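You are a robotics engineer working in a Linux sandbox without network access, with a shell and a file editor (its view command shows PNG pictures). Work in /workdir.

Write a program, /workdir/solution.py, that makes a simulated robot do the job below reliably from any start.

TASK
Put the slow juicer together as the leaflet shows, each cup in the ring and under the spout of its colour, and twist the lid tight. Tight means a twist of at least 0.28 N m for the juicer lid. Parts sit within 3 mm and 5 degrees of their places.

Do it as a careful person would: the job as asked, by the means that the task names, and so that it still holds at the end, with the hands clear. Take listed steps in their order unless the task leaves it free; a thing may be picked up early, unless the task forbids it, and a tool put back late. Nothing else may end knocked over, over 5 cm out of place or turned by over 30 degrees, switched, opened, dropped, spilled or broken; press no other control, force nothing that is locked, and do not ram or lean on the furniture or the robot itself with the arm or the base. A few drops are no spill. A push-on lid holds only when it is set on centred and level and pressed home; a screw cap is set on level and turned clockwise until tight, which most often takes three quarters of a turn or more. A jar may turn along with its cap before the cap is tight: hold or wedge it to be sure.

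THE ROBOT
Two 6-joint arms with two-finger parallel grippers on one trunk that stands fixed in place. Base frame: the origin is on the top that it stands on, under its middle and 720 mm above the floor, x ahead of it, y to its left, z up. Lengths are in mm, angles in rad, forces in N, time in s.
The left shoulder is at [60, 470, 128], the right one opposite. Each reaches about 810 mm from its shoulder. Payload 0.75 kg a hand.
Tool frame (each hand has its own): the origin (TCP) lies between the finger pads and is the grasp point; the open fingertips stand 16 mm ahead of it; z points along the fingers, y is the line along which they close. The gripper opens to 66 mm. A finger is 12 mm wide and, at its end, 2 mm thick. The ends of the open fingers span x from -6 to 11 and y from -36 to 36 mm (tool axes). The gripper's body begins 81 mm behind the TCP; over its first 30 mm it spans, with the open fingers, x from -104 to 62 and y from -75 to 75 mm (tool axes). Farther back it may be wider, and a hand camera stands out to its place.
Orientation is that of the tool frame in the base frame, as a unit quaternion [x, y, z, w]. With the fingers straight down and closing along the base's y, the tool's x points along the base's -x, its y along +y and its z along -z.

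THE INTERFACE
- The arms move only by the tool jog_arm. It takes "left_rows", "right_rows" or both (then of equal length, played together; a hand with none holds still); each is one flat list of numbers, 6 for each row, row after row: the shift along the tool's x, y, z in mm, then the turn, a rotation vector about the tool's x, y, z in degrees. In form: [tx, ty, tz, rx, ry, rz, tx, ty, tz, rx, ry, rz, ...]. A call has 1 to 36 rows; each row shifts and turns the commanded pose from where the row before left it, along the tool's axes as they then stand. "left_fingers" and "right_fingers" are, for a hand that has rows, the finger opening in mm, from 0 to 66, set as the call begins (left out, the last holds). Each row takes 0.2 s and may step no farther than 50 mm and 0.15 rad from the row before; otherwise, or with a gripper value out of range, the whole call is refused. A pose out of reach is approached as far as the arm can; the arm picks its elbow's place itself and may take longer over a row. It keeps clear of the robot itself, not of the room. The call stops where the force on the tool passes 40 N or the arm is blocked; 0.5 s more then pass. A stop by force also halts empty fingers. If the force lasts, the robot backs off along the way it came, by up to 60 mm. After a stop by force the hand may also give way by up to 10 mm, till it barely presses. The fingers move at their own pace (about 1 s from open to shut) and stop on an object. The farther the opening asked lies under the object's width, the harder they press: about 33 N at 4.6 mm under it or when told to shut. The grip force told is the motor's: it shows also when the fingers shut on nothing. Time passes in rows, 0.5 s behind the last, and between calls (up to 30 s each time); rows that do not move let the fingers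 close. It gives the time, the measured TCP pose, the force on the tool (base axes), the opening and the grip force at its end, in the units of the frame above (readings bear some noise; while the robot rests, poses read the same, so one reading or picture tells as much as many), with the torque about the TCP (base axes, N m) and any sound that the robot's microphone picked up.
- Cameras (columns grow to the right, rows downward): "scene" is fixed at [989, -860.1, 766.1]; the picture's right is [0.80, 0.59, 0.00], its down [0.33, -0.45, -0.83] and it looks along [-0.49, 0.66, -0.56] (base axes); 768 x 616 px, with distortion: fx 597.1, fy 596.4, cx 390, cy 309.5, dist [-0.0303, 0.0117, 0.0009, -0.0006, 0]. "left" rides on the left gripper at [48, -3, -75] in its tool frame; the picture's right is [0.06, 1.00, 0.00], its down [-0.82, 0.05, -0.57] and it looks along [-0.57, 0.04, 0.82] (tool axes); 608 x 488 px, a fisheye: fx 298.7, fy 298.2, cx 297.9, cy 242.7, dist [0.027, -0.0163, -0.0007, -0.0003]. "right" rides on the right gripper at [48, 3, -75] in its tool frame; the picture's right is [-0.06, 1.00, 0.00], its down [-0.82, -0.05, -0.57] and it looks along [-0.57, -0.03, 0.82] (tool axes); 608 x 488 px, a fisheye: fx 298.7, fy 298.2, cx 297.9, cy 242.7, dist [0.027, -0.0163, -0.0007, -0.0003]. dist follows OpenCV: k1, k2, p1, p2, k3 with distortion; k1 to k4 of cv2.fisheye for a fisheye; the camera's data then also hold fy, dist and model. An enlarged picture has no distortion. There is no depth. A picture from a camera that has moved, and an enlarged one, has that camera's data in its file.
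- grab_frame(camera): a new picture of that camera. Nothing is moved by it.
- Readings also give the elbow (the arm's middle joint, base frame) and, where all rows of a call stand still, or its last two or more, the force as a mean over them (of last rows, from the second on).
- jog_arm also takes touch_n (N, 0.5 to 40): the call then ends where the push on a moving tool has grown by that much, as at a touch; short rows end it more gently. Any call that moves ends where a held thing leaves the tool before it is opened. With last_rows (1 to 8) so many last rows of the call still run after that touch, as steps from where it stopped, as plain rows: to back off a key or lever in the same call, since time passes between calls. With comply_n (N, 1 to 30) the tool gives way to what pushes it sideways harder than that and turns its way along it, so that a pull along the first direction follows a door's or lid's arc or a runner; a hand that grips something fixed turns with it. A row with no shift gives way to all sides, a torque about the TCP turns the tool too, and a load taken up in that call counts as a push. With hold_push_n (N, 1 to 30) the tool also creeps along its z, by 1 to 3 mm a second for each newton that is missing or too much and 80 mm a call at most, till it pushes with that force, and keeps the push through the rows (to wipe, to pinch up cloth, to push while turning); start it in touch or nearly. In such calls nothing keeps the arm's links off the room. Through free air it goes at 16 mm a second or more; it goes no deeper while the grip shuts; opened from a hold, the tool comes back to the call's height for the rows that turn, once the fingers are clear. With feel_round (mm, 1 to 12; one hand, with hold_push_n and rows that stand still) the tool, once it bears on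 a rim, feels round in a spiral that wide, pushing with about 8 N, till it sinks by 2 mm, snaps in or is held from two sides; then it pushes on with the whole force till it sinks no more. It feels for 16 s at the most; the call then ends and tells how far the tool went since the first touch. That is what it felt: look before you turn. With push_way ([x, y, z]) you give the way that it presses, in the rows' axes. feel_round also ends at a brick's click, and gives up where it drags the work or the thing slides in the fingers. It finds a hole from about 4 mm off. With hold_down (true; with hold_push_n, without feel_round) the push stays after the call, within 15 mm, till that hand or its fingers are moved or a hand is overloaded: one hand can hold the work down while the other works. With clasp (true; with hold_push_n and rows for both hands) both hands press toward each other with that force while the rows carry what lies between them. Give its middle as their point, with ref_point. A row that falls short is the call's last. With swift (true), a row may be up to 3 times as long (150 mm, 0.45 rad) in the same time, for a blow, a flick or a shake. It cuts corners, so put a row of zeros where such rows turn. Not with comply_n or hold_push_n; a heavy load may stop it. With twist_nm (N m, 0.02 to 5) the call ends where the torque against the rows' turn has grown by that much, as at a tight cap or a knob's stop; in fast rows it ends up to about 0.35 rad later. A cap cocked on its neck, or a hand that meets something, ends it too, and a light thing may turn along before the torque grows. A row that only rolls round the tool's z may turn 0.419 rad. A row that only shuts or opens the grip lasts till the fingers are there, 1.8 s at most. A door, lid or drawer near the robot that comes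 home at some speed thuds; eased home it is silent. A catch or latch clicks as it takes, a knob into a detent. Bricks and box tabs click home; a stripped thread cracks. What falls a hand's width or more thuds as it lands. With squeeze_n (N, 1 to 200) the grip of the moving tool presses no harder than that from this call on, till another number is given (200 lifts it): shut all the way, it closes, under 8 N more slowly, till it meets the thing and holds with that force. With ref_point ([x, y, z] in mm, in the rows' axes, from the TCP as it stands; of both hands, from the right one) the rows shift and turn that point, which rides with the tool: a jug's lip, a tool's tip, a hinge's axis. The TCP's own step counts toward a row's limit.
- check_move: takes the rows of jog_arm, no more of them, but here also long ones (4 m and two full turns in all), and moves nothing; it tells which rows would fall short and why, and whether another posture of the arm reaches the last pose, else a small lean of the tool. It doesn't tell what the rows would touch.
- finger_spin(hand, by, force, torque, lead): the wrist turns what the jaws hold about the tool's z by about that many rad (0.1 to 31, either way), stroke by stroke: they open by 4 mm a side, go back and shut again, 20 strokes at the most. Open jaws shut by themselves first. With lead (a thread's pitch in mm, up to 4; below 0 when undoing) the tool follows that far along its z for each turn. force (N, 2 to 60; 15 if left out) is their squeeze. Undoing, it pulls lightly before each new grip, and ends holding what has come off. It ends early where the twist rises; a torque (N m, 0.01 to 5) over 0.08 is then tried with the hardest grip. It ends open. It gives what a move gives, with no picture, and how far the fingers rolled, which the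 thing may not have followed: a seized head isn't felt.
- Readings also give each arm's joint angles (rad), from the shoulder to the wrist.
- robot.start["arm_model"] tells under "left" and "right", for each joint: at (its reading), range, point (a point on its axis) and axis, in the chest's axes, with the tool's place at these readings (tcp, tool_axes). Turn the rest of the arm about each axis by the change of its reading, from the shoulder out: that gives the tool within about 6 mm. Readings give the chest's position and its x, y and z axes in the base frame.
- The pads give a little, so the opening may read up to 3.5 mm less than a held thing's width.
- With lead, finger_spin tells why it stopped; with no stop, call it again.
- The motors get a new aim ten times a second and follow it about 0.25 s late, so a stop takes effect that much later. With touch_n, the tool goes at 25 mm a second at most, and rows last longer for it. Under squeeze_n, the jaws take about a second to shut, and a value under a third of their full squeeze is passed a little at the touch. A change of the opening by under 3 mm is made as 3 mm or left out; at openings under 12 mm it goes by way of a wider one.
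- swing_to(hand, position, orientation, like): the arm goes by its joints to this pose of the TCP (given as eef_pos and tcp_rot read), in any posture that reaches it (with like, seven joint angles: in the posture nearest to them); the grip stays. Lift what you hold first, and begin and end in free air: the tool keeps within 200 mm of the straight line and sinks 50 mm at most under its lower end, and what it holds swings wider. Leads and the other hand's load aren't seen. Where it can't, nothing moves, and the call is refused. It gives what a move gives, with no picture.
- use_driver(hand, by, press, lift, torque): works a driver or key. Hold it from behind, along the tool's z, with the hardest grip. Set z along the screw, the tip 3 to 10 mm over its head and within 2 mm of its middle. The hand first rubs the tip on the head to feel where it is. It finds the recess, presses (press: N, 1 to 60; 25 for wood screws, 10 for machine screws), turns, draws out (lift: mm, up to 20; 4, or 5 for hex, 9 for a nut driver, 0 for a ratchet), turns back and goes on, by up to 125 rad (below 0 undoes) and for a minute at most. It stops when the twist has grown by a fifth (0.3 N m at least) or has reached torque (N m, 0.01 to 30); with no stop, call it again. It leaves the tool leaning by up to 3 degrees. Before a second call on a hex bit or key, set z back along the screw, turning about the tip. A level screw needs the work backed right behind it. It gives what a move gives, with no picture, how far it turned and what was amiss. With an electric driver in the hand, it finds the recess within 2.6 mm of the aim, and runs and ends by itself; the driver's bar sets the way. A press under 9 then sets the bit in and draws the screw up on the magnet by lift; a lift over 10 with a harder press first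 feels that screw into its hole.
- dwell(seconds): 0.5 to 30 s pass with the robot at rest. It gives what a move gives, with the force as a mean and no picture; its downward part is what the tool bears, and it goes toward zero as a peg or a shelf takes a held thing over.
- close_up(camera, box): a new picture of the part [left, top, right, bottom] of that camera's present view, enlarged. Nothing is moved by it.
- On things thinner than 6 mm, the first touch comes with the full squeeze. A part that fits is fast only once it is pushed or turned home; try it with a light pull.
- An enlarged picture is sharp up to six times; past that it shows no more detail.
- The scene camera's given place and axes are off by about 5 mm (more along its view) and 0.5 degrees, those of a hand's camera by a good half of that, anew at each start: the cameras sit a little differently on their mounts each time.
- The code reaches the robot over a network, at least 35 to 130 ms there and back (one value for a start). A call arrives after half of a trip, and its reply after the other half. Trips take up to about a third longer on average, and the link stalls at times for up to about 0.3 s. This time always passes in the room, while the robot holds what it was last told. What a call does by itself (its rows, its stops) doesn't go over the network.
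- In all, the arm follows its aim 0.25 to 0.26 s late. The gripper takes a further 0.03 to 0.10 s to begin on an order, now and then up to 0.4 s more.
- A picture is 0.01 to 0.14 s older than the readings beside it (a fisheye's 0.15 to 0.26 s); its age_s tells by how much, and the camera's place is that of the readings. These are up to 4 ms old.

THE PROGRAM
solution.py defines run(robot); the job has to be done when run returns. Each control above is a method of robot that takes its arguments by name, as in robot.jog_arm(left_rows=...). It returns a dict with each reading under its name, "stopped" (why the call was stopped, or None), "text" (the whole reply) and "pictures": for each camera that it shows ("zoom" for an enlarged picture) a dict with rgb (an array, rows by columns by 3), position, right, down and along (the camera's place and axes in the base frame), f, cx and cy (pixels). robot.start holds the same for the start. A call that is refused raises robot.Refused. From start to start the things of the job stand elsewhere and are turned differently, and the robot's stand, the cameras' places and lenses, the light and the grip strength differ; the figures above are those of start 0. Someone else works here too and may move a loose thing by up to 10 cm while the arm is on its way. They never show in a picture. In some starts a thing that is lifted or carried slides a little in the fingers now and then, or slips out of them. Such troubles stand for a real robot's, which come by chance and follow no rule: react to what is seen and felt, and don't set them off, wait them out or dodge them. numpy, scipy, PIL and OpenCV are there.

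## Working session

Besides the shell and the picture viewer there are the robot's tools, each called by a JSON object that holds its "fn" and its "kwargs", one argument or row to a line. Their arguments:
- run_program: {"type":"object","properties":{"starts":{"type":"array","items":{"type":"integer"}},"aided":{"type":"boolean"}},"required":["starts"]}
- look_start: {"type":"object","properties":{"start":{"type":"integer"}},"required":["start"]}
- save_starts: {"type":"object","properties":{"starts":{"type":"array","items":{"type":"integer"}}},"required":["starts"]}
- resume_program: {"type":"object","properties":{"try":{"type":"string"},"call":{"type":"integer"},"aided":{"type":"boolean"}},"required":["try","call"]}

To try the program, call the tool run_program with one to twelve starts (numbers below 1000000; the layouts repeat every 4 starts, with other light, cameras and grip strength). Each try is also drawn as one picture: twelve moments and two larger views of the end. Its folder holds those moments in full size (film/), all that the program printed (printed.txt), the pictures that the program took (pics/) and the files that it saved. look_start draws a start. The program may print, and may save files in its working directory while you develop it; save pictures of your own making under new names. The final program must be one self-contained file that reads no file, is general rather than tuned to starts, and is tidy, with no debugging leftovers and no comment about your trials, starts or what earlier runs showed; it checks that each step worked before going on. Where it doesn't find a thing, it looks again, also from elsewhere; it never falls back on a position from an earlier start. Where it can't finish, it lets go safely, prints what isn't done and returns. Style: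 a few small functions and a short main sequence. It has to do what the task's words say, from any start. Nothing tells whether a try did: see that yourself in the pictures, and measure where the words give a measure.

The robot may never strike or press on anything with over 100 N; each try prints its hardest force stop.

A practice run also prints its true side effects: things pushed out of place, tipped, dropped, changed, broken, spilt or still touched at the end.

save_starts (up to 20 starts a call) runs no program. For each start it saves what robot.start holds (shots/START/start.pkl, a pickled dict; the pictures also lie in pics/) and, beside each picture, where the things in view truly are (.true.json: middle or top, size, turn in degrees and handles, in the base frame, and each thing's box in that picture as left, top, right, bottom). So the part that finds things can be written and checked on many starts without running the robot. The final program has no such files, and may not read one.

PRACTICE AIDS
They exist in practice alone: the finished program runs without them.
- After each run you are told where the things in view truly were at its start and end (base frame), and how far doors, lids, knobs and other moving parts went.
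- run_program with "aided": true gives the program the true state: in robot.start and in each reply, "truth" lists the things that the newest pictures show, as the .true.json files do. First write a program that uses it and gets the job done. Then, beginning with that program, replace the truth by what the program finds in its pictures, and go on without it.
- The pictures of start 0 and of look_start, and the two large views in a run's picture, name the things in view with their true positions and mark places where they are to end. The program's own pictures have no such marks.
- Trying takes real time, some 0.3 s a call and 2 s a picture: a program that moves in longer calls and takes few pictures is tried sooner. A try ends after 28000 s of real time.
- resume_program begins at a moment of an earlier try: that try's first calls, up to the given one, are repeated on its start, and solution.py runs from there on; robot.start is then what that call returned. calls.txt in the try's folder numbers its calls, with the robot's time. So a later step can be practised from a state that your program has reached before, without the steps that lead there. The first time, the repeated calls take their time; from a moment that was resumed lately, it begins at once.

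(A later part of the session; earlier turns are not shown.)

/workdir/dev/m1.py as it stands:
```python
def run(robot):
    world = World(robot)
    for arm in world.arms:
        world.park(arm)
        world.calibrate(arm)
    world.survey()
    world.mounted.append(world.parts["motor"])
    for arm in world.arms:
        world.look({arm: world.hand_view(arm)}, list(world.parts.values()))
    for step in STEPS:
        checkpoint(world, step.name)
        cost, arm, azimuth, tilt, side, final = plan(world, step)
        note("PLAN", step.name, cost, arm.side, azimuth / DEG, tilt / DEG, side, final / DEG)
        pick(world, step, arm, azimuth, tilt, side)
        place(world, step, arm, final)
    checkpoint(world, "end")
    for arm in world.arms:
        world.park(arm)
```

{"fn": "run_program", "kwargs": {
  "starts": [4,5,2],
  "aided": true
}}

```text
start 4: the program ran to its end; ended at 541 s after 417 calls; force stops 0; side effects: none; picture: runs/011_start4/film.png
truly, at the start (base frame, mm): juicer motor middle [470.0, -50.0, 87.0], turned 89.0 degrees; juice cup middle [537.0, -410.0, 56.0], turned 90.0 degrees; pulp cup middle [548.0, 354.0, 56.0], turned 99.0 degrees; juicer drum middle [399.0, -340.0, 51.0], turned 90.0 degrees; juicer strainer middle [561.0, 214.0, 46.0], turned 99.0 degrees; juicer auger middle [537.0, -280.0, 51.0], turned 90.0 degrees; juicer pusher middle [416.0, 168.0, 50.0], turned 99.0 degrees; juicer lid middle [407.0, 308.0, 51.0], turned 99.0 degrees; grey draining board middle [477.0, 264.0, 4.0], turned 99.0 degrees; juicer leaflet middle [187.0, -25.0, 133.0], turned 95.0 degrees; white draining board middle [459.0, -340.0, 4.0], turned 90.0 degrees
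truly, at the end (base frame, mm): juicer motor middle [470.0, -50.0, 87.0], turned 89.0 degrees; juice cup middle [470.0, -158.0, 60.0], turned 147.0 degrees; pulp cup middle [471.0, 57.0, 60.0], turned 47.0 degrees; juicer drum middle [469.0, -50.0, 168.0], turned 90.0 degrees; juicer strainer middle [469.0, -50.0, 167.0], turned 102.0 degrees; juicer auger middle [470.0, -50.0, 182.0], turned 89.0 degrees; juicer pusher middle [469.0, -51.0, 277.0], turned 109.0 degrees; juicer lid middle [469.0, -50.0, 245.0], turned 93.0 degrees; white draining board middle [459.0, -340.0, 4.0], turned 90.0 degrees; grey draining board middle [477.0, 264.0, 4.0], turned 99.0 degrees

start 5: the program ran to its end; ended at 555 s after 413 calls; force stops 0; side effects: none; picture: runs/011_start5/film.png
truly, at the start (base frame, mm): juicer motor middle [469.0, -45.0, 87.0], turned 86.0 degrees; juice cup middle [572.0, -418.0, 56.0], turned 97.0 degrees; pulp cup middle [537.0, 378.0, 56.0], turned 90.0 degrees; juicer drum middle [426.0, -366.0, 51.0], turned 97.0 degrees; juicer strainer middle [528.0, 238.0, 46.0], turned 90.0 degrees; juicer auger middle [556.0, -289.0, 51.0], turned 97.0 degrees; juicer pusher middle [378.0, 214.0, 50.0], turned 90.0 degrees; juicer lid middle [390.0, 354.0, 51.0], turned 90.0 degrees; juicer leaflet middle [173.0, -33.0, 133.0], turned 92.0 degrees; grey draining board middle [453.0, 300.0, 4.0], turned 90.0 degrees; white draining board middle [486.0, -358.0, 4.0], turned 97.0 degrees
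truly, at the end (base frame, mm): juicer motor middle [469.0, -45.0, 87.0], turned 86.0 degrees; juice cup middle [463.0, -152.0, 60.0], turned 159.0 degrees; pulp cup middle [475.0, 62.0, 60.0], turned 42.0 degrees; juicer drum middle [470.0, -45.0, 168.0], turned 87.0 degrees; juicer strainer middle [471.0, -45.0, 167.0], turned 109.0 degrees; juicer auger middle [466.0, -50.0, 210.0], turned 109.0 degrees; juicer pusher middle [466.0, -46.0, 295.0], turned 106.0 degrees; juicer lid middle [467.0, -47.0, 248.0], turned 87.0 degrees; grey draining board middle [453.0, 300.0, 4.0], turned 90.0 degrees; white draining board middle [486.0, -358.0, 4.0], turned 97.0 degrees

start 2: the program ran to its end; ended at 470 s after 359 calls; force stops 0; side effects: none; picture: runs/011_start2/film.png
truly, at the start (base frame, mm): juicer motor middle [500.0, -16.0, 87.0], turned 81.0 degrees; juice cup middle [556.0, -403.0, 56.0], turned 93.0 degrees; pulp cup middle [542.0, 398.0, 56.0], turned 90.0 degrees; juicer drum middle [415.0, -340.0, 51.0], turned 93.0 degrees; juicer strainer middle [532.0, 258.0, 46.0], turned 90.0 degrees; juicer auger middle [550.0, -273.0, 51.0], turned 93.0 degrees; juicer pusher middle [382.0, 234.0, 50.0], turned 90.0 degrees; juicer lid middle [395.0, 374.0, 51.0], turned 90.0 degrees; grey draining board middle [457.0, 320.0, 4.0], turned 90.0 degrees; white draining board middle [475.0, -337.0, 4.0], turned 93.0 degrees; juicer leaflet middle [164.0, -14.0, 133.0], turned 91.0 degrees
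truly, at the end (base frame, mm): juicer motor middle [500.0, -16.0, 87.0], turned 81.0 degrees; juice cup middle [483.0, -122.0, 60.0], turned 144.0 degrees; pulp cup middle [518.0, 89.0, 60.0], turned 28.0 degrees; juicer drum middle [502.0, -16.0, 168.0], turned 81.0 degrees; juicer strainer middle [503.0, -17.0, 167.0], turned 95.0 degrees; juicer auger middle [512.0, -14.0, 206.0], turned -154.0 degrees; juicer pusher middle [382.0, 234.0, 50.0], turned 90.0 degrees; juicer lid middle [492.0, -9.0, 255.0], turned 101.0 degrees; grey draining board middle [457.0, 320.0, 4.0], turned 90.0 degrees; juicer leaflet middle [164.0, -14.0, 133.0], turned 91.0 degrees; white draining board middle [475.0, -337.0, 4.0], turned 93.0 degrees
EXC Trouble('the pusher is not where it was')
```

```bash
cd /workdir; for s in 4 5 2; do echo == $s; grep -E "PLAN|grasp miss|width|MISS|SEAT|DONE|STOP|TEXT|EXC|cpu" runs/011_start$s/log.txt | cut -c1-150; done
```

```text
== 4
[15|6] PLAN juice cup 0.18 right 6.99 30.00 1 67.45
[29|42] grasp miss [ 0.3 -4.4  1.7] [-0.2 -0.5 -0.2]
[30|44] width 54.00
[42|60] MISS juice cup 14 [-10.1   1.   -0.9] [ 0.5 -0.2 -0. ] 0.56
[45|63] MISS juice cup 14 [-1.2 -0.1 -1. ] [-0.5  0.5 -0. ] 0.75
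[48|67] MISS juice cup 14 [-0.5 -0.5  0.1] [-0.1 -0.4 -0. ] 0.37
[56|72] SEAT juice cup [-1.3 -1.  -0.5] [ 0.2  0.4 -0. ] 0.44
[60|77] DONE juice cup [-0.8 -1.2 -0.4] [ 0.1  0.1 -0. ] 0.16
[60|77] PLAN pulp cup 0.10 left -23.63 30.00 1 -75.50
[72|95] grasp miss [-0.6 -2.2  0.3] [ 0.4  0.2 -0.1]
[73|97] width 54.50
[85|113] MISS pulp cup 14 [12.5 -0.2 -0.8] [-0.6 -0.2  0. ] 0.65
[91|125] MISS pulp cup 14 [-1.2  0.4 -0.6] [0. 0. 0.] 0.03
[94|129] MISS pulp cup 14 [ 0.1  0.1 -0.8] [ 0.  -0.1  0. ] 0.11
[102|135] SEAT pulp cup [-1.3 -0.4  0.2] [-0.2 -0.9  0. ] 0.93
[106|140] DONE pulp cup [-0.6 -0.1 -0.4] [0.1 0.  0. ] 0.12
[106|140] PLAN drum 0.24 right 51.02 45.00 -1 49.67
[118|159] grasp miss [ 0.2 -2.6 -0.2] [0.3 0.1 0.5]
[119|160] width 3.00
[136|183] MISS drum 58 [-2.8 -1.4  1. ] [-0.   0.2 -0.4] 0.19
[141|189] MISS drum 58 [-0.4 -0.7  0.2] [-0.1  0.1 -0. ] 0.16
[149|196] MISS drum 17 [-2.7 -1.2 -0.7] [-0.5 -0.3 -0.6] 0.59
[154|203] MISS drum 17 [ 0.1 -0.7  0.8] [-0.3 -0.  -0.1] 0.34
[164|211] SEAT drum [ 0.8 -1.3  4.2] [ 2.9 -2.9 -1.1] 4.08
[169|215] DONE drum [ 0.8 -1.6  3.4] [-0.5 -3.1 -1. ] 3.17
[169|215] PLAN strainer 1.31 left -57.35 62.00 1 -62.05
[181|235] grasp miss [-0.1 -0.9  1.1] [-0.2 -0.6 -0. ]
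[182|236] width 7.40
[198|257] MISS strainer 95 [-0.2  0.5  0.1] [ 0.5 -0.3 -0. ] 0.48
[210|270] MISS strainer 23 [-0.8  4.4 -0.9] [-0.6 -0.2 -0. ] 0.59
[215|277] MISS strainer 23 [-0.7  0.1  0.9] [-0.2  0.3 -0. ] 0.27
[219|280] MISS strainer 23 [ 0.1 -0.8 -0.1] [-0.2 -0.2 -0. ] 0.23
[226|293] MISS strainer 23 [ 1.5 -0.5 -1.2] [ 0.5 -0.4 -0. ] 0.55
[234|305] SEAT strainer [-2.2 -1.3 18.8] [-0.6  0.7 -0. ] 0.83
[239|309] DONE strainer [-4.6 -3.8  3.3] [-2.5  0.2 -0. ] 2.24
[239|309] PLAN auger 0.29 right 51.52 50.00 1 65.79
[251|327] grasp miss [-2.8 -4.4 -2.2] [-1.1 -2.1  0.9]
[252|329] width 16.90
[268|349] MISS auger 85 [-1.4  1.3  1.6] [ 0.9  0.2 -0. ] 0.88
[275|356] MISS auger 43 [-3.   0.4  0.7] [ 1.  -0.2 -0. ] 1.00
[279|360] MISS auger 43 [ 0.8  0.6 -1.2] [ 0.1 -0.1 -0. ] 0.14
[286|370] MISS auger 43 [0.4 0.7 0.6] [-0.1  0.3 -0. ] 0.28
[291|376] MISS auger 43 [0.7 0.1 0.3] [ 0.5 -0.1 -0. ] 0.51
[300|384] SEAT auger [-0.1 -0.3 30.5] [ 0.3 -1.8 -0. ] 1.72
[305|388] DONE auger [-1.1  3.5  0.4] [ 0.9  1.6 -0. ] 1.71
[305|388] PLAN lid 0.60 left -65.28 70.00 1 -72.31
[318|410] grasp miss [-1.3 -1.8  0.4] [ 0.4  0.1 -0.2]
[319|412] width 47.10
[338|438] MISS lid 18 [ 1.2  1.  -0.6] [ 0.  -0.4 -0. ] 0.35
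[343|445] MISS lid 18 [-0.2 -0.   0.4] [-0.1  0.  -0. ] 0.05
[351|450] SEAT lid [0.2 1.3 5. ] [ 0.1  0.  -0. ] 0.10
[356|455] DONE lid [ 2.4  1.8 -2.5] [ 0.  0. -0.] 0.05
[356|455] PLAN pusher 0.88 left -80.51 80.00 1 -72.30
[369|477] grasp miss [-0.1 -1.5  0.3] [ 0.5 -0.2  0.2]
[370|478] width 30.20
[387|499] MISS pusher 62 [-1.8  0.4 -0.7] [-0. -0.  0.] 0.06
[394|510] MISS pusher 62 [ 0.2  0.2 -0.5] [-0.1  0.   0. ] 0.12
[410|524] SEAT pusher [-0.8 -1.6 21.9] [-3.8 -0.3  0. ] 3.78
[415|529] DONE pusher [ 0.8 -0.4  0.7] [-0.1 -0.1  0. ] 0.16
[417|541] cpu 57.39
== 5
[15|5] PLAN juice cup 0.13 right 5.88 30.00 1 67.89
[32|50] grasp miss [ 0.9 -1.5  0.6] [-0.2  0.4  0.1]
[33|52] width 54.80
[46|70] MISS juice cup 14 [-17.6  -1.1   1.6] [0.4 0.3 0. ] 0.37
[52|83] MISS juice cup 14 [-0.   0.8  0.2] [ 0.2 -0.5  0. ] 0.41
[60|89] SEAT juice cup [ 0.9 -0.8 -0.3] [ 0.3 -0.1  0. ] 0.20
[64|95] DONE juice cup [ 1.1 -0.8 -0.2] [ 0.  -0.2  0. ] 0.13
[64|95] PLAN pulp cup 0.13 left -20.30 30.00 1 -73.45
[74|110] grasp miss [-26.5  -6.1 -28.8] [ 0.2 -2.6 -0.3]
[75|112] width 51.60
[87|128] MISS pulp cup 14 [12.4  1.1 -0.7] [-0.2 -0.1 -0. ] 0.20
[90|131] MISS pulp cup 14 [ 0.8  1.2 -1.3] [ 0.3  0.1 -0. ] 0.23
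[93|135] MISS pulp cup 14 [ 0.5  0.7 -0.1] [-0.1  0.2 -0. ] 0.16
[100|140] SEAT pulp cup [-2.7 -1.   2.8] [-0.2 -0.1 -0. ] 0.15
[104|145] DONE pulp cup [-1.1 -0.1  1.1] [ 0.1 -0.1 -0. ] 0.08
[104|145] PLAN drum 0.37 right 65.98 52.00 -1 55.28
[118|169] grasp miss [ 0.9 -0.7 -1.6] [ 0.1 -0.2  0. ]
[119|171] width 4.80
[136|194] MISS drum 58 [-1.6  1.2 -0.7] [-0.3 -0.1 -0.1] 0.27
[140|197] MISS drum 58 [0.8 0.5 0. ] [-0.1 -0.1  0.1] 0.11
[148|205] MISS drum 17 [-1.   1.5 -0.1] [-0.8 -1.3 -0. ] 1.48
[153|212] MISS drum 17 [0.5 0.4 0.6] [ 0.1 -0.3 -0.1] 0.28
[162|218] SEAT drum [ 0.4 -1.3  0.9] [ 0.  -0.7 -0.2] 0.72
[167|223] DONE drum [-0.1 -1.3  0.1] [ 0.  -0.1 -0.7] 0.05
[167|223] PLAN strainer 1.28 left -55.52 62.00 1 -60.61
[179|242] grasp miss [-0.6 -0.4  1. ] [ 0.3 -0.1 -0. ]
[180|244] width 5.00
[198|267] MISS strainer 95 [-1.2  2.9 -1.8] [-0.6  0.1 -0. ] 0.54
[209|280] MISS strainer 23 [-2.2  4.9 -0.7] [-2.  -0.4 -0. ] 1.90
[214|288] MISS strainer 23 [-0.  -1.6 -0.4] [-0.3 -0.5 -0. ] 0.51
[221|301] MISS strainer 23 [ 0.1 -0.4 -1.7] [-0.2 -0.7 -0. ] 0.68
[230|308] SEAT strainer [-2.2 -0.6  6.7] [-0.5 -0.6 -0. ] 0.72
[235|312] DONE strainer [ 0.4 -0.8 -0.2] [-0.1  0.  -0. ] 0.12
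[235|312] PLAN auger 0.32 right 49.97 55.00 1 65.60
[247|334] grasp miss [-1.8 -0.3  0.4] [ 0.3 -0.1  0.3]
[248|336] width 17.20
[265|357] MISS auger 85 [-2.   0.1 -0.2] [ 0.2 -0.  -0. ] 0.19
[273|364] MISS auger 43 [-2.1  0.   2.4] [ 0.5 -0.6 -0. ] 0.73
[280|376] MISS auger 43 [-0.6  1.1  0.7] [ 0.2  0.3 -0. ] 0.36
[287|386] MISS auger 43 [-0.3 -0.   0.9] [ 0.1  0.3 -0. ] 0.33
[296|393] SEAT auger [-0.1 -0.2 31.2] [ 0.2 -0.1 -0. ] 0.21
[301|397] DONE auger [0.1 1.4 0.5] [ 0.4  0.4 -0. ] 0.54
[301|397] PLAN lid 0.54 left -68.15 70.00 1 -70.62
[314|418] grasp miss [0.6 0.6 1.2] [ 0.   0.1 -0. ]
[315|420] width 43.60
[335|449] MISS lid 18 [-0.1  2.6 -0.1] [-1.   0.1 -0. ] 0.87
[342|460] MISS lid 18 [ 0.4  0.8 -0.4] [-0.3 -0.1 -0. ] 0.30
[348|469] MISS lid 18 [-0.4 -0.2 -0.1] [-0.1  0.2 -0. ] 0.15
[354|473] SEAT lid [-0.7  0.3 10.3] [-0.6  0.1 -0. ] 0.55
[359|478] DONE lid [-0.8  1.   3.8] [ 1.   0.4 -0. ] 0.99
[359|478] PLAN pusher 1.02 left -87.41 80.00 1 -70.71
[371|500] grasp miss [-0.5  0.   0.9] [0.  0.3 0.1]
[372|501] width 25.80
[389|523] MISS pusher 62 [-0.3 -0.2  0.6] [-0.  -0.8  0. ] 0.80
[406|538] SEAT pusher [-2.2 -2.7 15.5] [-2.1 -1.6  0. ] 2.63
[411|543] DONE pusher [2.4 1.7 1.5] [ 1.  -2.2  0. ] 2.39
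[413|555] cpu 49.77
== 2
[15|4] PLAN juice cup 0.11 right 7.32 30.00 1 59.13
[28|40] grasp miss [-1.5 -2.2  0.8] [-0.   0.2 -0.2]
[29|41] width 54.40
[42|59] MISS juice cup 14 [-13.   -1.1   0.1] [ 0.3  0.3 -0. ] 0.45
[45|63] MISS juice cup 14 [-0.5  0.8 -1.1] [-0.3  0.2 -0. ] 0.37
[52|68] SEAT juice cup [-0.1 -0.7 -0.5] [-0.3  0.4 -0. ] 0.51
[56|72] DONE juice cup [ 0.5 -0.9 -0.3] [-0.   0.1 -0. ] 0.10
[56|72] PLAN pulp cup 0.34 left -18.89 30.00 1 -79.99
[69|91] grasp miss [-1.1 -2.1  1.2] [ 0.2 -0.5  0.2]
[70|93] width 52.20
[82|109] MISS pulp cup 14 [12.8 -0.5 -0.3] [ 0.1 -0.6 -0. ] 0.48
[87|118] MISS pulp cup 14 [0.2 0.3 0. ] [-0.2 -0.1 -0. ] 0.16
[95|125] SEAT pulp cup [-1.3  0.   0.1] [ 0.5 -0.5 -0. ] 0.52
[99|129] DONE pulp cup [-1.1  0.  -0.3] [ 0.   0.2 -0. ] 0.15
[99|129] PLAN drum 0.45 right 69.63 60.00 -1 57.11
[110|148] grasp miss [-6.2 -2.5 -4.6] [ 0.6 -0.8  0.5]
[111|150] width 4.00
[129|173] MISS drum 58 [-1.6 -1.3 -0.9] [-0.2 -0.3 -0.4] 0.35
[134|179] MISS drum 58 [ 0.6 -0.6  0.9] [-0.2 -0.4 -0.1] 0.47
[141|186] MISS drum 17 [-1.5  0.2  0.2] [-0.4 -0.6 -0.6] 0.70
[147|195] MISS drum 17 [-0.8  1.5 -2.5] [ 0.3  0.3 -0.1] 0.45
[151|199] MISS drum 17 [ 0.7 -1.1  1.9] [-0.3 -0.5 -0.1] 0.64
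[155|203] MISS drum 17 [-0.2  0.1  0.3] [-0.  -0.   0.4] 0.03
[164|209] SEAT drum [ 0.4 -1.4  0.4] [ 0.5 -0.4 -0.2] 0.63
[169|214] DONE drum [ 0.2 -1.4 -0.2] [ 0.1  0.1 -0.6] 0.10
[169|214] PLAN strainer 1.16 left -54.52 62.00 1 -58.02
[182|239] grasp miss [-1.6  0.1  0.5] [ 0.1 -0.4 -0.4]
[183|240] width 5.00
[199|262] MISS strainer 95 [-0.4  0.2 -0.2] [-0.2 -0.1 -0. ] 0.21
[210|273] MISS strainer 23 [-3.1  6.7  0.1] [-1.4 -0.1 -0. ] 1.29
[217|286] MISS strainer 23 [-0.3 -0.8  0.6] [-0.4 -0.1 -0. ] 0.37
[221|290] MISS strainer 23 [ 0.1  0.5 -0.5] [ 0.2 -0.1 -0. ] 0.21
[229|295] SEAT strainer [-2.1  0.7 10.9] [-0.6 -0.1 -0. ] 0.56
[234|299] DONE strainer [ 0.5  0.1 -0. ] [ 0.1 -0.  -0. ] 0.06
[234|299] PLAN auger 0.65 right -8.54 55.00 1 35.67
[246|318] grasp miss [-0.5  0.4  0.5] [ 0.1 -0.2 -0.4]
[247|320] width 17.10
[264|341] MISS auger 85 [ 0.3 -1.2 -0.5] [-1.5 -1.3 -0. ] 1.93
[268|344] MISS auger 85 [ 1.3 -0.9 -1.1] [ 0.2 -0.5 -0. ] 0.54
[275|351] MISS auger 43 [-3.4 -0.9  0.4] [-0.4 -0.1 -0. ] 0.43
[282|362] MISS auger 43 [-0.6  1.3  0.3] [ 0.3  0.5 -0. ] 0.56
[286|365] MISS auger 43 [-0.4  0.2 -0.1] [ 0.3  0.2 -0. ] 0.33
[293|370] SEAT auger [ 0.9 -1.3 37.2] [-0.4 -1.6 -0. ] 1.61
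[298|374] DONE auger [-0.6  6.  -0.5] [ 2.5  1.5 -0. ] 2.91
[298|374] PLAN lid 0.50 left -66.45 70.00 1 -68.01
[311|397] grasp miss [-2.6 -0.5 -0.2] [-0.  -0.4 -0.1]
[312|399] width 47.00
[331|432] MISS lid 18 [-0.7 -1.9 18.5] [-1.7  0.6 -0. ] 1.70
[338|446] MISS lid 18 [ 5.1  0.1 -6.2] [ 2.4 -0.6 -0. ] 2.25
[343|453] MISS lid 18 [ 0.3 -0.6  2. ] [-0.2 -0.6 -0. ] 0.62
[350|458] SEAT lid [ 1.4 -3.  14.5] [ 0.7 -2.9 -0. ] 2.70
[355|462] DONE lid [-2.4  5.2  0.3] [ 1.5  3.7 -0. ] 3.67
[355|462] PLAN pusher 0.82 left -86.49 80.00 1 -68.29
[359|470] EXC Traceback (most recent call last):
[359|470] cpu 50.69
```

View /workdir/runs/011_start4/film.png

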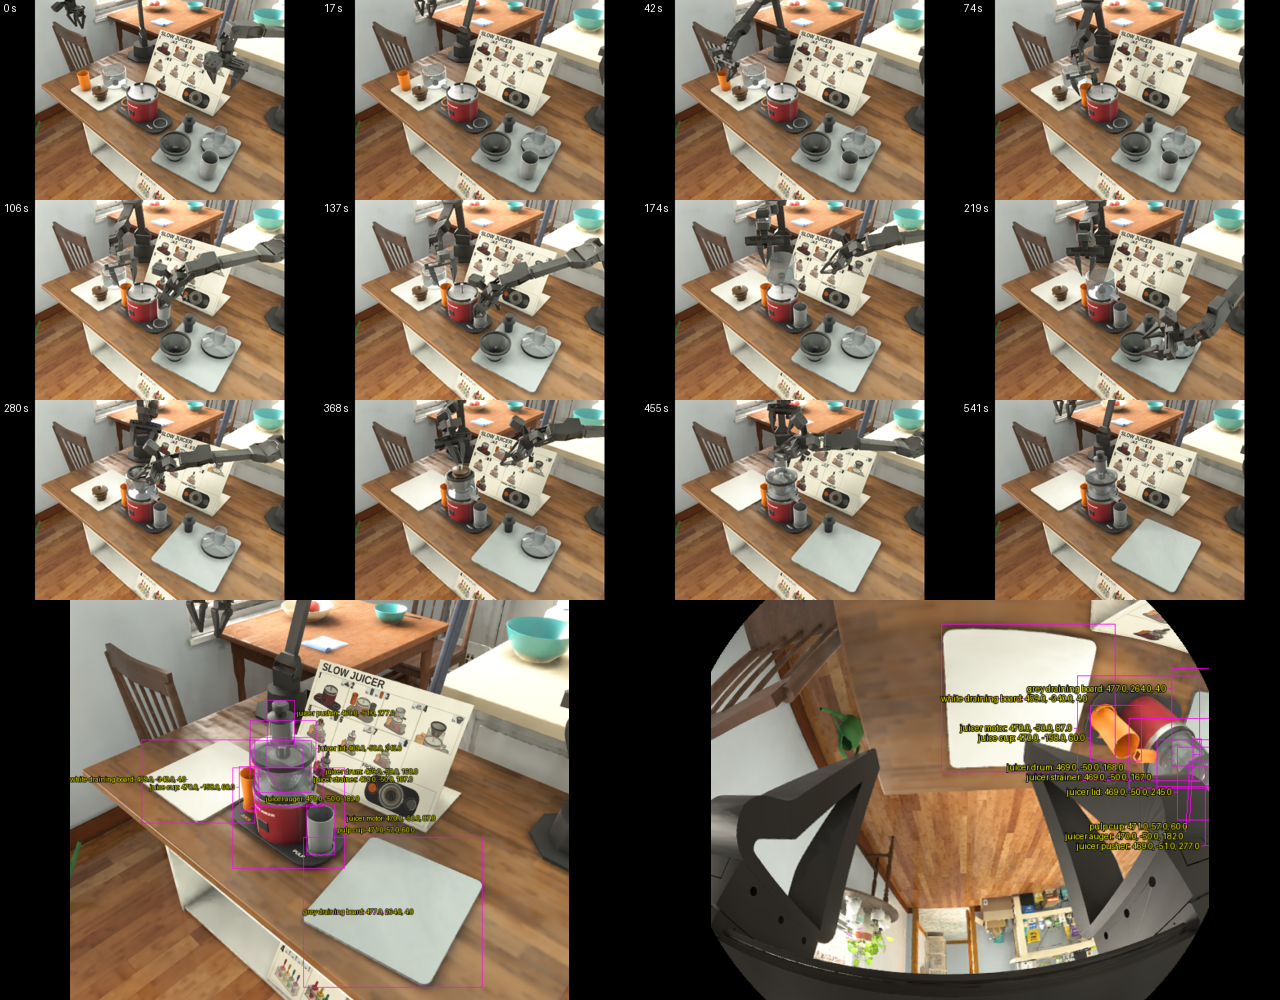

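```bash
cd /workdir; sed -n '/PLAN pulp/,/width/p' runs/011_start5/log.txt | cut -c1-170; sed -n '/PLAN strainer/,/DONE auger/p' runs/011_start5/log.txt | sed -E 's/first \[[^]]*\]//; s/(\[[^]]{25,}\] )+est/est/' | cut -c1-150
```

```text
[64|95] PLAN pulp cup 0.13 left -20.30 30.00 1 -73.45
[64|95] travel left gap 28 up 0.00 0.00 q [-0.1  0.1  1.8 -0.2  0.7  0.3] 0
[68|100]  look pulp cup l:|s:95,89,82 first ['--', '95'] [0. 0. 0. 0. 0. 0.] [0. 0. 0. 0. 0. 0.] est [ 71.2 422.8] 8.00 0.00 TRUE [ 68. 423.] 8.00 0
[69|104]   arrive left [0.4 0.  1.4] [-0.  -0.2 -0.2]
[70|104]  look pulp cup l: first ['--'] [0. 0. 0. 0. 0. 0.] [0. 0. 0. 0. 0. 0.] est [ 71.2 422.8] 8.00 0.00 TRUE [ 68. 423.] 8.00 0
[71|107]   arrive left [-0.7  0.5 -0.2] [-0.1  0.1  0.1]
[72|108]   lower 15 11.30 [  1.8  -2.1 -11.3] [0.4 0.3 5.3] [-0.1  0.1  0. ]
[73|110]   lower 15 1.30 [  6.5  -9.2 -12.6] [-1.7 -2.3 13.7] [-0.4  0.2  0. ]
[74|110]  look pulp cup l: first ['--'] [0. 0. 0. 0. 0. 0.] [0. 0. 0. 0. 0. 0.] est [ 71.2 422.8] 8.00 0.00 TRUE [ 71. 419.] 7.00 5
[74|110] grasp miss [-26.5  -6.1 -28.8] [ 0.2 -2.6 -0.3]
[75|112] width 51.60
[167|223] PLAN strainer 1.28 left -55.52 62.00 1 -60.61
[167|223] travel left gap 28 up 0.00 0.00 q [-0.1  0.3  1.8 -1.4  0.8  1.9] 0
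[171|228]  look strainer l:|s:91,94,97,88  [0. 0. 0. 0. 0. 0.] est [ 61.  282.8] 7.90 0.00 TRUE [ 59. 283.] 8.00 0
[172|232]   arrive left [2.  3.4 0.2] [-0.1 -0.2  0.4]
[173|235]   arrive left [-0.7 -0.2 -1.6] [-0.   0.3 -0. ]
[174|235]  look strainer l:  [0. 0. 0. 0. 0. 0.] [0. 0. 0. 0. 0. 0.] est [ 61.  282.8] 7.90 0.00 TRUE [ 59. 283.] 8.00 0
[175|238]   arrive left [ 0.3 -0.3  1. ] [-0.1 -0.2 -0.1]
[176|240]   lower 15 15.90 [ -0.7  -0.6 -15.9] [0.3 0.7 1.8] [ 0.   0.  -0.1]
[177|241]   lower 5.04 4.30 [ -0.3  -0.6 -20.2] [0.1 0.1 1.8] [0.  0.1 0. ]
[178|242]   lower 2.03 1.70 [  0.   -0.8 -21.9] [0.6 0.1 1.9] [0. 0. 0.]
[179|242]  look strainer l:  [0. 0. 0. 0. 0. 0.] [0. 0. 0. 0. 0. 0.] est [ 61.  282.8] 7.90 0.00 TRUE [ 59. 283.] 8.00 0
[179|242] grasp miss [-0.6 -0.4  1. ] [ 0.3 -0.1 -0. ]
[180|244] width 5.00
[183|246]  look strainer l:|s:92,89,97,85  est [ 69.5 273.1] 18.50 2.20 TRUE [ 68. 273.] 17.00 2
[184|248] travel right gap 28 up 40.00 1.15 q [ 1.  -0.2  1.9 -0.6  0.8  0.8] 0
[186|250]  look motor r:72,74,66,91,74,78,85  est [0. 0.] 0.00 0.00 TRUE [0. 0.] 0.00 0
[186|250] travel left gap 6.66 up 180.00 0.00 q [-0.7  0.5  0.9 -0.5  0.7  0.5] 0.42
[190|258]  look strainer l:|s:93,82,99,91,81|r:94,80,96,48,66  est [ 1.4 11.7] 253.70 1.00 TRUE [ 1. 12.] 254.00 1
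[191|262]   arrive left [  5.9  -3.8 -12.8] [0.7 0.9 0.4]
[192|265]   arrive left [-0.8 -0.  -0.6] [-0.  -0.2  0.1]
[193|266]   lower 3.86 2.50 [-1.9  0.4 -2.5] [ 7.9 -7.   1.9] [ 0.1  0.  -0. ]
[194|266]   lower 2.11 0.40 [-2.4 -0.2 -2.9] [ 5.9 -5.1  1.6] [ 0.1  0.  -0. ]
[195|267]   lower 1.83 3.80 [-2.2  0.  -6.7] [ 8.7 -6.5  1.7] [ 0.1  0.  -0. ]
[198|267]  look strainer l:|s:91,79,92,80|r:89,77,96,40,66  est [-1.9 -0.9] 221.50 0.50 TRUE [-2. -1.] 222.00 0
[198|267] MISS strainer 95 [-1.2  2.9 -1.8] [-0.6  0.1 -0. ] 0.54
[199|270]   lower 15 14.60 [  0.3  -0.4 -14.6] [ 7.7 -6.5  2.1] [ 0.1  0.  -0. ]
[200|272]   lower 15 10.90 [ -0.3   0.1 -25.5] [ 7.4 -6.1  0. ] [ 0.1  0.1 -0.1]
[201|274]   lower 15 18.10 [ -1.6   0.2 -43.6] [ 7.6 -5.5  0. ] [ 0.1  0.  -0.1]
[202|276]   lower 15 10.40 [ -2.1   0.1 -54. ] [ 6.3 -5.5  1.2] [ 0.1  0.  -0.1]
[203|277]   lower 12.09 6.10 [ -2.    0.3 -60.1] [ 2.7 -3.5  0.7] [0.1 0.  0. ]
[204|279]   lower 7.82 6.10 [ -2.3   0.9 -66.2] [ 3.9 -3.7  0.5] [ 0.1  0.  -0. ]
[205|280]   lower 3.55 2.90 [ -2.7   0.8 -69.1] [ 2.3 -2.1  1. ] [ 0.1  0.  -0.1]
[206|280]   lower 1.52 1.30 [ -2.9   0.9 -70.4] [ 3.  -2.5  1.5] [ 0.1  0.  -0.1]
[209|280]  look strainer l:|s:89,82,92,76|r:81,73,97,38,52  est [-4.8 -1.4] 150.50 1.90 TRUE [-5. -1.] 149.00 2
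[209|280] MISS strainer 23 [-2.2  4.9 -0.7] [-2.  -0.4 -0. ] 1.90
[210|285]   arrive left [0.6 2.1 6.3] [-0.6 -0.4 -0. ]
[211|288]   arrive left [ 0.4 -0.2  0.1] [ 0.1 -0.4  0.2]
[214|288]  look strainer l:|s:87,78,91,68|r:86,73,96,39,43  est [ 2.5 -0.4] 150.80 0.50 TRUE [2. 0.] 151.00 0
[214|288] MISS strainer 23 [-0.  -1.6 -0.4] [-0.3 -0.5 -0. ] 0.51
[215|292]   arrive left [-0.6 -0.8 -2.3] [ 0.3  0.6 -0. ]
[216|295]   arrive left [-0.8  0.9  3. ] [-0.4 -0.3 -0. ]
[217|298]   arrive left [ 0.4  0.8 -1.1] [0.2 0.1 0.1]
[218|301]   arrive left [-0.2 -0.3  0.1] [-0.  -0.2 -0.1]
[221|301]  look strainer l:|s:86,76,90,70|r:83,73,97,48,48  est [ 1.3 -0.4] 149.60 0.70 TRUE [1. 0.] 149.00 1
[221|301] MISS strainer 23 [ 0.1 -0.4 -1.7] [-0.2 -0.7 -0. ] 0.68
[222|303]   lower 4 4.30 [ 0.  -0.8 -4.3] [ 1.  -0.3  1.8] [ 0.1  0.  -0. ]
[223|304]   lower 4 4.00 [-0.4 -0.8 -8.3] [ 0.5 -0.8  2.3] [ 0.1  0.1 -0. ]
[224|305]   lower 4 4.80 [ -0.4  -0.7 -13.1] [ 0.4 -1.1  1.4] [ 0.1  0.  -0. ]
[225|306]   lower 4 2.70 [ -0.3  -1.2 -15.8] [ 0.3 -1.9  2. ] [ 0.1  0.  -0.1]
[226|307]   lower 4 0.50 [ -0.2  -1.6 -16.3] [2.1 0.  5.6] [ 0.1  0.  -0. ]
[227|308]   lower 4 0.00 [  0.6  -1.9 -16.3] [0.6 1.1 5.8] [ 0.2  0.1 -0.1]
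[230|308]  look strainer l:|s:85,83,92,92,59|r:82,75,97,42,47  est [ 1.2 -2.4] 134.90 0.70 TRUE [ 1. -3.] 135.00 1
[230|308] SEAT strainer [-2.2 -0.6  6.7] [-0.5 -0.6 -0. ] 0.72
[235|312]  look strainer l:|s:85,83,92,85,79|r:80,69,94,40,52  [0. 0. 0. 0. 0. 0.] est [2.1 0.2] 128.00 0.10 TRUE [2. 0.] 129.00 0
[235|312] DONE strainer [ 0.4 -0.8 -0.2] [-0.1  0.  -0. ] 0.12
[235|312] CHECKPOINT auger 235
[235|312] PLAN auger 0.32 right 49.97 55.00 1 65.60
[235|312] travel right gap 28 up 0.00 0.00 q [ 0.1  0.2  1.9  1.2  0.7 -1.7] 0
[239|319]  look auger r:76,81,40,85|s:89  est [  85.2 -244.7] 8.00 0.00 TRUE [  87. -244.] 8.00 0
[240|323]   arrive right [1.9 2.4 3.9] [-0.6 -0.6  0.4]
[241|326]   arrive right [-0.7 -0.8  0.9] [ 0.3 -0.1  0.1]
[242|326]  look auger r:73,88,84  est [  84.6 -244.3] 7.80 0.00 TRUE [  87. -244.] 8.00 0
[243|329]   arrive right [ 0.5  0.7 -0.1] [-0.  -0.1 -0.2]
[244|331]   lower 15 14.20 [  0.4   0.  -14.2] [0.7 0.6 2.2] [0.  0.1 0. ]
[245|333]   lower 12.11 12.70 [  0.3  -0.4 -26.9] [0.4 1.3 2.1] [0.1 0.1 0. ]
[246|334]   lower 3.22 3.00 [ -0.1  -0.5 -29.9] [1.8 0.1 1.9] [0.  0.1 0. ]
[247|334]  look auger r:56,89,79  est [  84.2 -244.4] 7.80 0.00 TRUE [  87. -244.] 8.00 0
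[247|334] grasp miss [-1.8 -0.3  0.4] [ 0.3 -0.1  0.3]
[248|336] width 17.20
[251|337]  look auger r:70,84,74|s:94,30  est [  78.  -246.2] 19.30 1.60 TRUE [  80. -246.] 19.00 1
[252|339] travel left gap 28 up 40.00 0.00 q [-0.7 -0.   1.6 -0.5  0.8  0.7] 0
[254|342]  look motor l:  [0. 0. 0. 0. 0. 0.] est [0. 0.] 0.00 0.00 TRUE [0. 0.] 0.00 0
[254|342] travel right gap 13.30 up 180.00 0.00 q [ 0.7  0.3  1.1  0.5  0.9 -0.6] 0.05
[258|348]  look auger r:66,71,74|s:92,82,95,81,83|l:  [ 3.4 -5.5 -1.8 -1.6 -0.1 -0.6] [0. 0. 0. 0. 0. 0.] est [ -0.6 -13.2] 245.20 2.10 TRUE [  0. -13
[259|352]   arrive right [  0.8   8.9 -10.7] [-0.6  0.7  0.3]
[260|355]   arrive right [ 0.3 -1.4  0.2] [0.2 0.1 0.2]
[261|356]   lower 4.41 3.40 [-0.4 -0.7 -3.4] [6.5 5.6 0.9] [-0.1  0.1  0.1]
[262|357]   lower 2.03 2.50 [-0.3 -0.4 -5.9] [6.6 6.5 1.2] [-0.1  0.1  0. ]
[265|357]  look auger r:64,84,76|s:95,84,96,78,84|l:  [-0.  -0.4  0.5 -0.   0.  -0. ] [0. 0. 0. 0. 0. 0.] [-0. -0. -0. -0. -0.  0.] est [-0.1 -2.1] 22
[265|357] MISS auger 85 [-2.   0.1 -0.2] [ 0.2 -0.  -0. ] 0.19
[266|360]   lower 15 15.00 [  0.5  -0.5 -15. ] [6.  6.  1.1] [-0.1  0.1  0.1]
[267|361]   lower 15 13.90 [  0.2  -0.9 -28.9] [ 6.8  6.6 -0.2] [-0.1  0.1  0. ]
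[268|363]   lower 9.80 11.30 [ -0.6  -1.3 -40.2] [6.7 6.6 0.3] [-0.1  0.1  0. ]
[269|364]   lower 1.89 0.10 [ -0.5  -1.3 -40.3] [6.3 5.9 0.1] [-0.1  0.1  0.1]
[270|364]   lower 1.82 -0.50 [ -0.2  -1.1 -39.8] [ 5.5  4.6 -0.5] [-0.1  0.1  0.1]
[273|364]  look auger r:63,86,81|s:88,85,88,76,80|l:  [0.1 0.1 0.3 0.1 0.1 0.1] [0. 0. 0. 0. 0. 0.] est [-0.2 -2.6] 183.40 0.70 TRUE [ 0. -2.] 182.00 
[273|364] MISS auger 43 [-2.1  0.   2.4] [ 0.5 -0.6 -0. ] 0.73
[274|368]   arrive right [-0.3  1.8 -3.8] [-0.5  0.3  0.1]
[275|370]   arrive right [-0.5  0.1 -1. ] [ 0.1  0.1 -0.1]
[276|373]   arrive right [ 0.4 -0.5 -0.1] [ 0.2 -0.3 -0.2]
[277|376]   arrive right [-0.6 -0.4  0.8] [-0.   0.2  0.1]
[280|376]  look auger r:63,84,86|s:88,85,91,80,79|l:  [ 0.   0.1 -0.1  0.   0.   0. ] [0. 0. 0. 0. 0. 0.] est [-0.9 -0.4] 181.70 0.40 TRUE [-1.  0.] 1
[280|376] MISS auger 43 [-0.6  1.1  0.7] [ 0.2  0.3 -0. ] 0.36
[281|379]   arrive right [-0.6  0.3 -0.8] [ 0.1 -0.2  0.1]
[282|381]   arrive right [ 0.8 -0.2  0.8] [-0.2  0.  -0.2]
[283|384]   arrive right [-0.6 -0.4 -0.3] [ 0.4 -0.1 -0.1]
[284|386]   arrive right [0.2 0.  1. ] [-0.3  0.1  0.1]
[287|386]  look auger r:61,86,81|s:90,85,92,77,79|l:  [ 0.2 -0.1 -0.1  0.   0.1 -0. ] [0. 0. 0. 0. 0. 0.] est [ 0.2 -0.2] 181.90 0.30 TRUE [0. 0.] 180
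[287|386] MISS auger 43 [-0.3 -0.   0.9] [ 0.1  0.3 -0. ] 0.33
[288|388]   lower 4 3.80 [ 0.5 -0.5 -3.8] [ 6.9  5.5 -0.2] [-0.1  0.1  0. ]
[289|389]   lower 4 0.90 [ 0.8 -0.5 -4.7] [ 5.7  4.3 -0.1] [-0.1  0.1  0. ]
[290|390]   lower 4 4.50 [ 0.2 -0.8 -9.2] [ 6.3  5.1 -0.2] [-0.1  0.1  0. ]
[291|391]   lower 4 3.30 [ -0.1  -1.  -12.5] [5.1 5.8 1.2] [-0.   0.1  0. ]
[292|392]   lower 4 0.50 [  0.   -0.9 -13. ] [5.1 4.  2.8] [-0.1  0.2  0. ]
[293|393]   lower 4 0.10 [  0.1  -0.6 -13.1] [4.3 3.9 2.5] [-0.1  0.2  0. ]
[296|393]  look auger r:59,86,87|s:93,86,87,80,80|l:  [-0.3  0.1  0.1 -0.1 -0.1  0.1] [0. 0. 0. 0. 0. 0.] est [ 0.3 -0.3] 169.20 0.20 TRUE [0. 0.] 168
[296|393] SEAT auger [-0.1 -0.2 31.2] [ 0.2 -0.1 -0. ] 0.21
[301|397]  look auger r:15,68,50|s:58,84,93,86,75,82|l:  [-0.  -0.1 -0.2  0.1 -0.1  0. ] [0. 0. 0. 0. 0. 0.] est [-1.   0.3] 138.50 0.50 TRUE [1. 0.] 
[301|397] DONE auger [0.1 1.4 0.5] [ 0.4  0.4 -0. ] 0.54
```

```bash
cd /workdir; ls dev runs; wc -l dev/p*.py dev/m1.py dev/dbg.py; cat dev/build.sh
```

```text
dev:
build.sh
dbg.py
fing.py
geo1.py
geo2.py
geo3.py
geo4.py
geo5.py
lib.py
m1.py
mont.py
p1_geo.py
p2_shape.py
p3_parts.py
p4_fit.py
p5_find.py
p6_arm.py
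p7_world.py
p8_job.py
plot.py
t_find.py
t_hand.py
t_plan.py
x1.py
x2.py
x3.py

runs:
002_start1
003_start2
004_start3
005_start2
006_start10
006_start13
006_start15
006_start16
006_start17
006_start4
006_start5
006_start9
007_start4
008_start10
008_start4
009_start4
009_start5
010_start4
011_start2
011_start4
011_start5
   61 dev/p1_geo.py
  104 dev/p2_shape.py
   89 dev/p3_parts.py
  184 dev/p4_fit.py
   70 dev/p5_find.py
  174 dev/p6_arm.py
  168 dev/p7_world.py
  159 dev/p8_job.py
   14 dev/plot.py
   18 dev/m1.py
   49 dev/dbg.py
 1090 total
#!/bin/bash
# build.sh MAIN [final]
cd /workdir/dev
if [ "$2" = final ]; then cat p[1-8]*.py $1 | grep -v '#DBG' > ../solution.py; else cat p[1-8]*.py $1 dbg.py > ../solution.py; fi
python3 -m py_compile ../solution.py && wc -l ../solution.py
```

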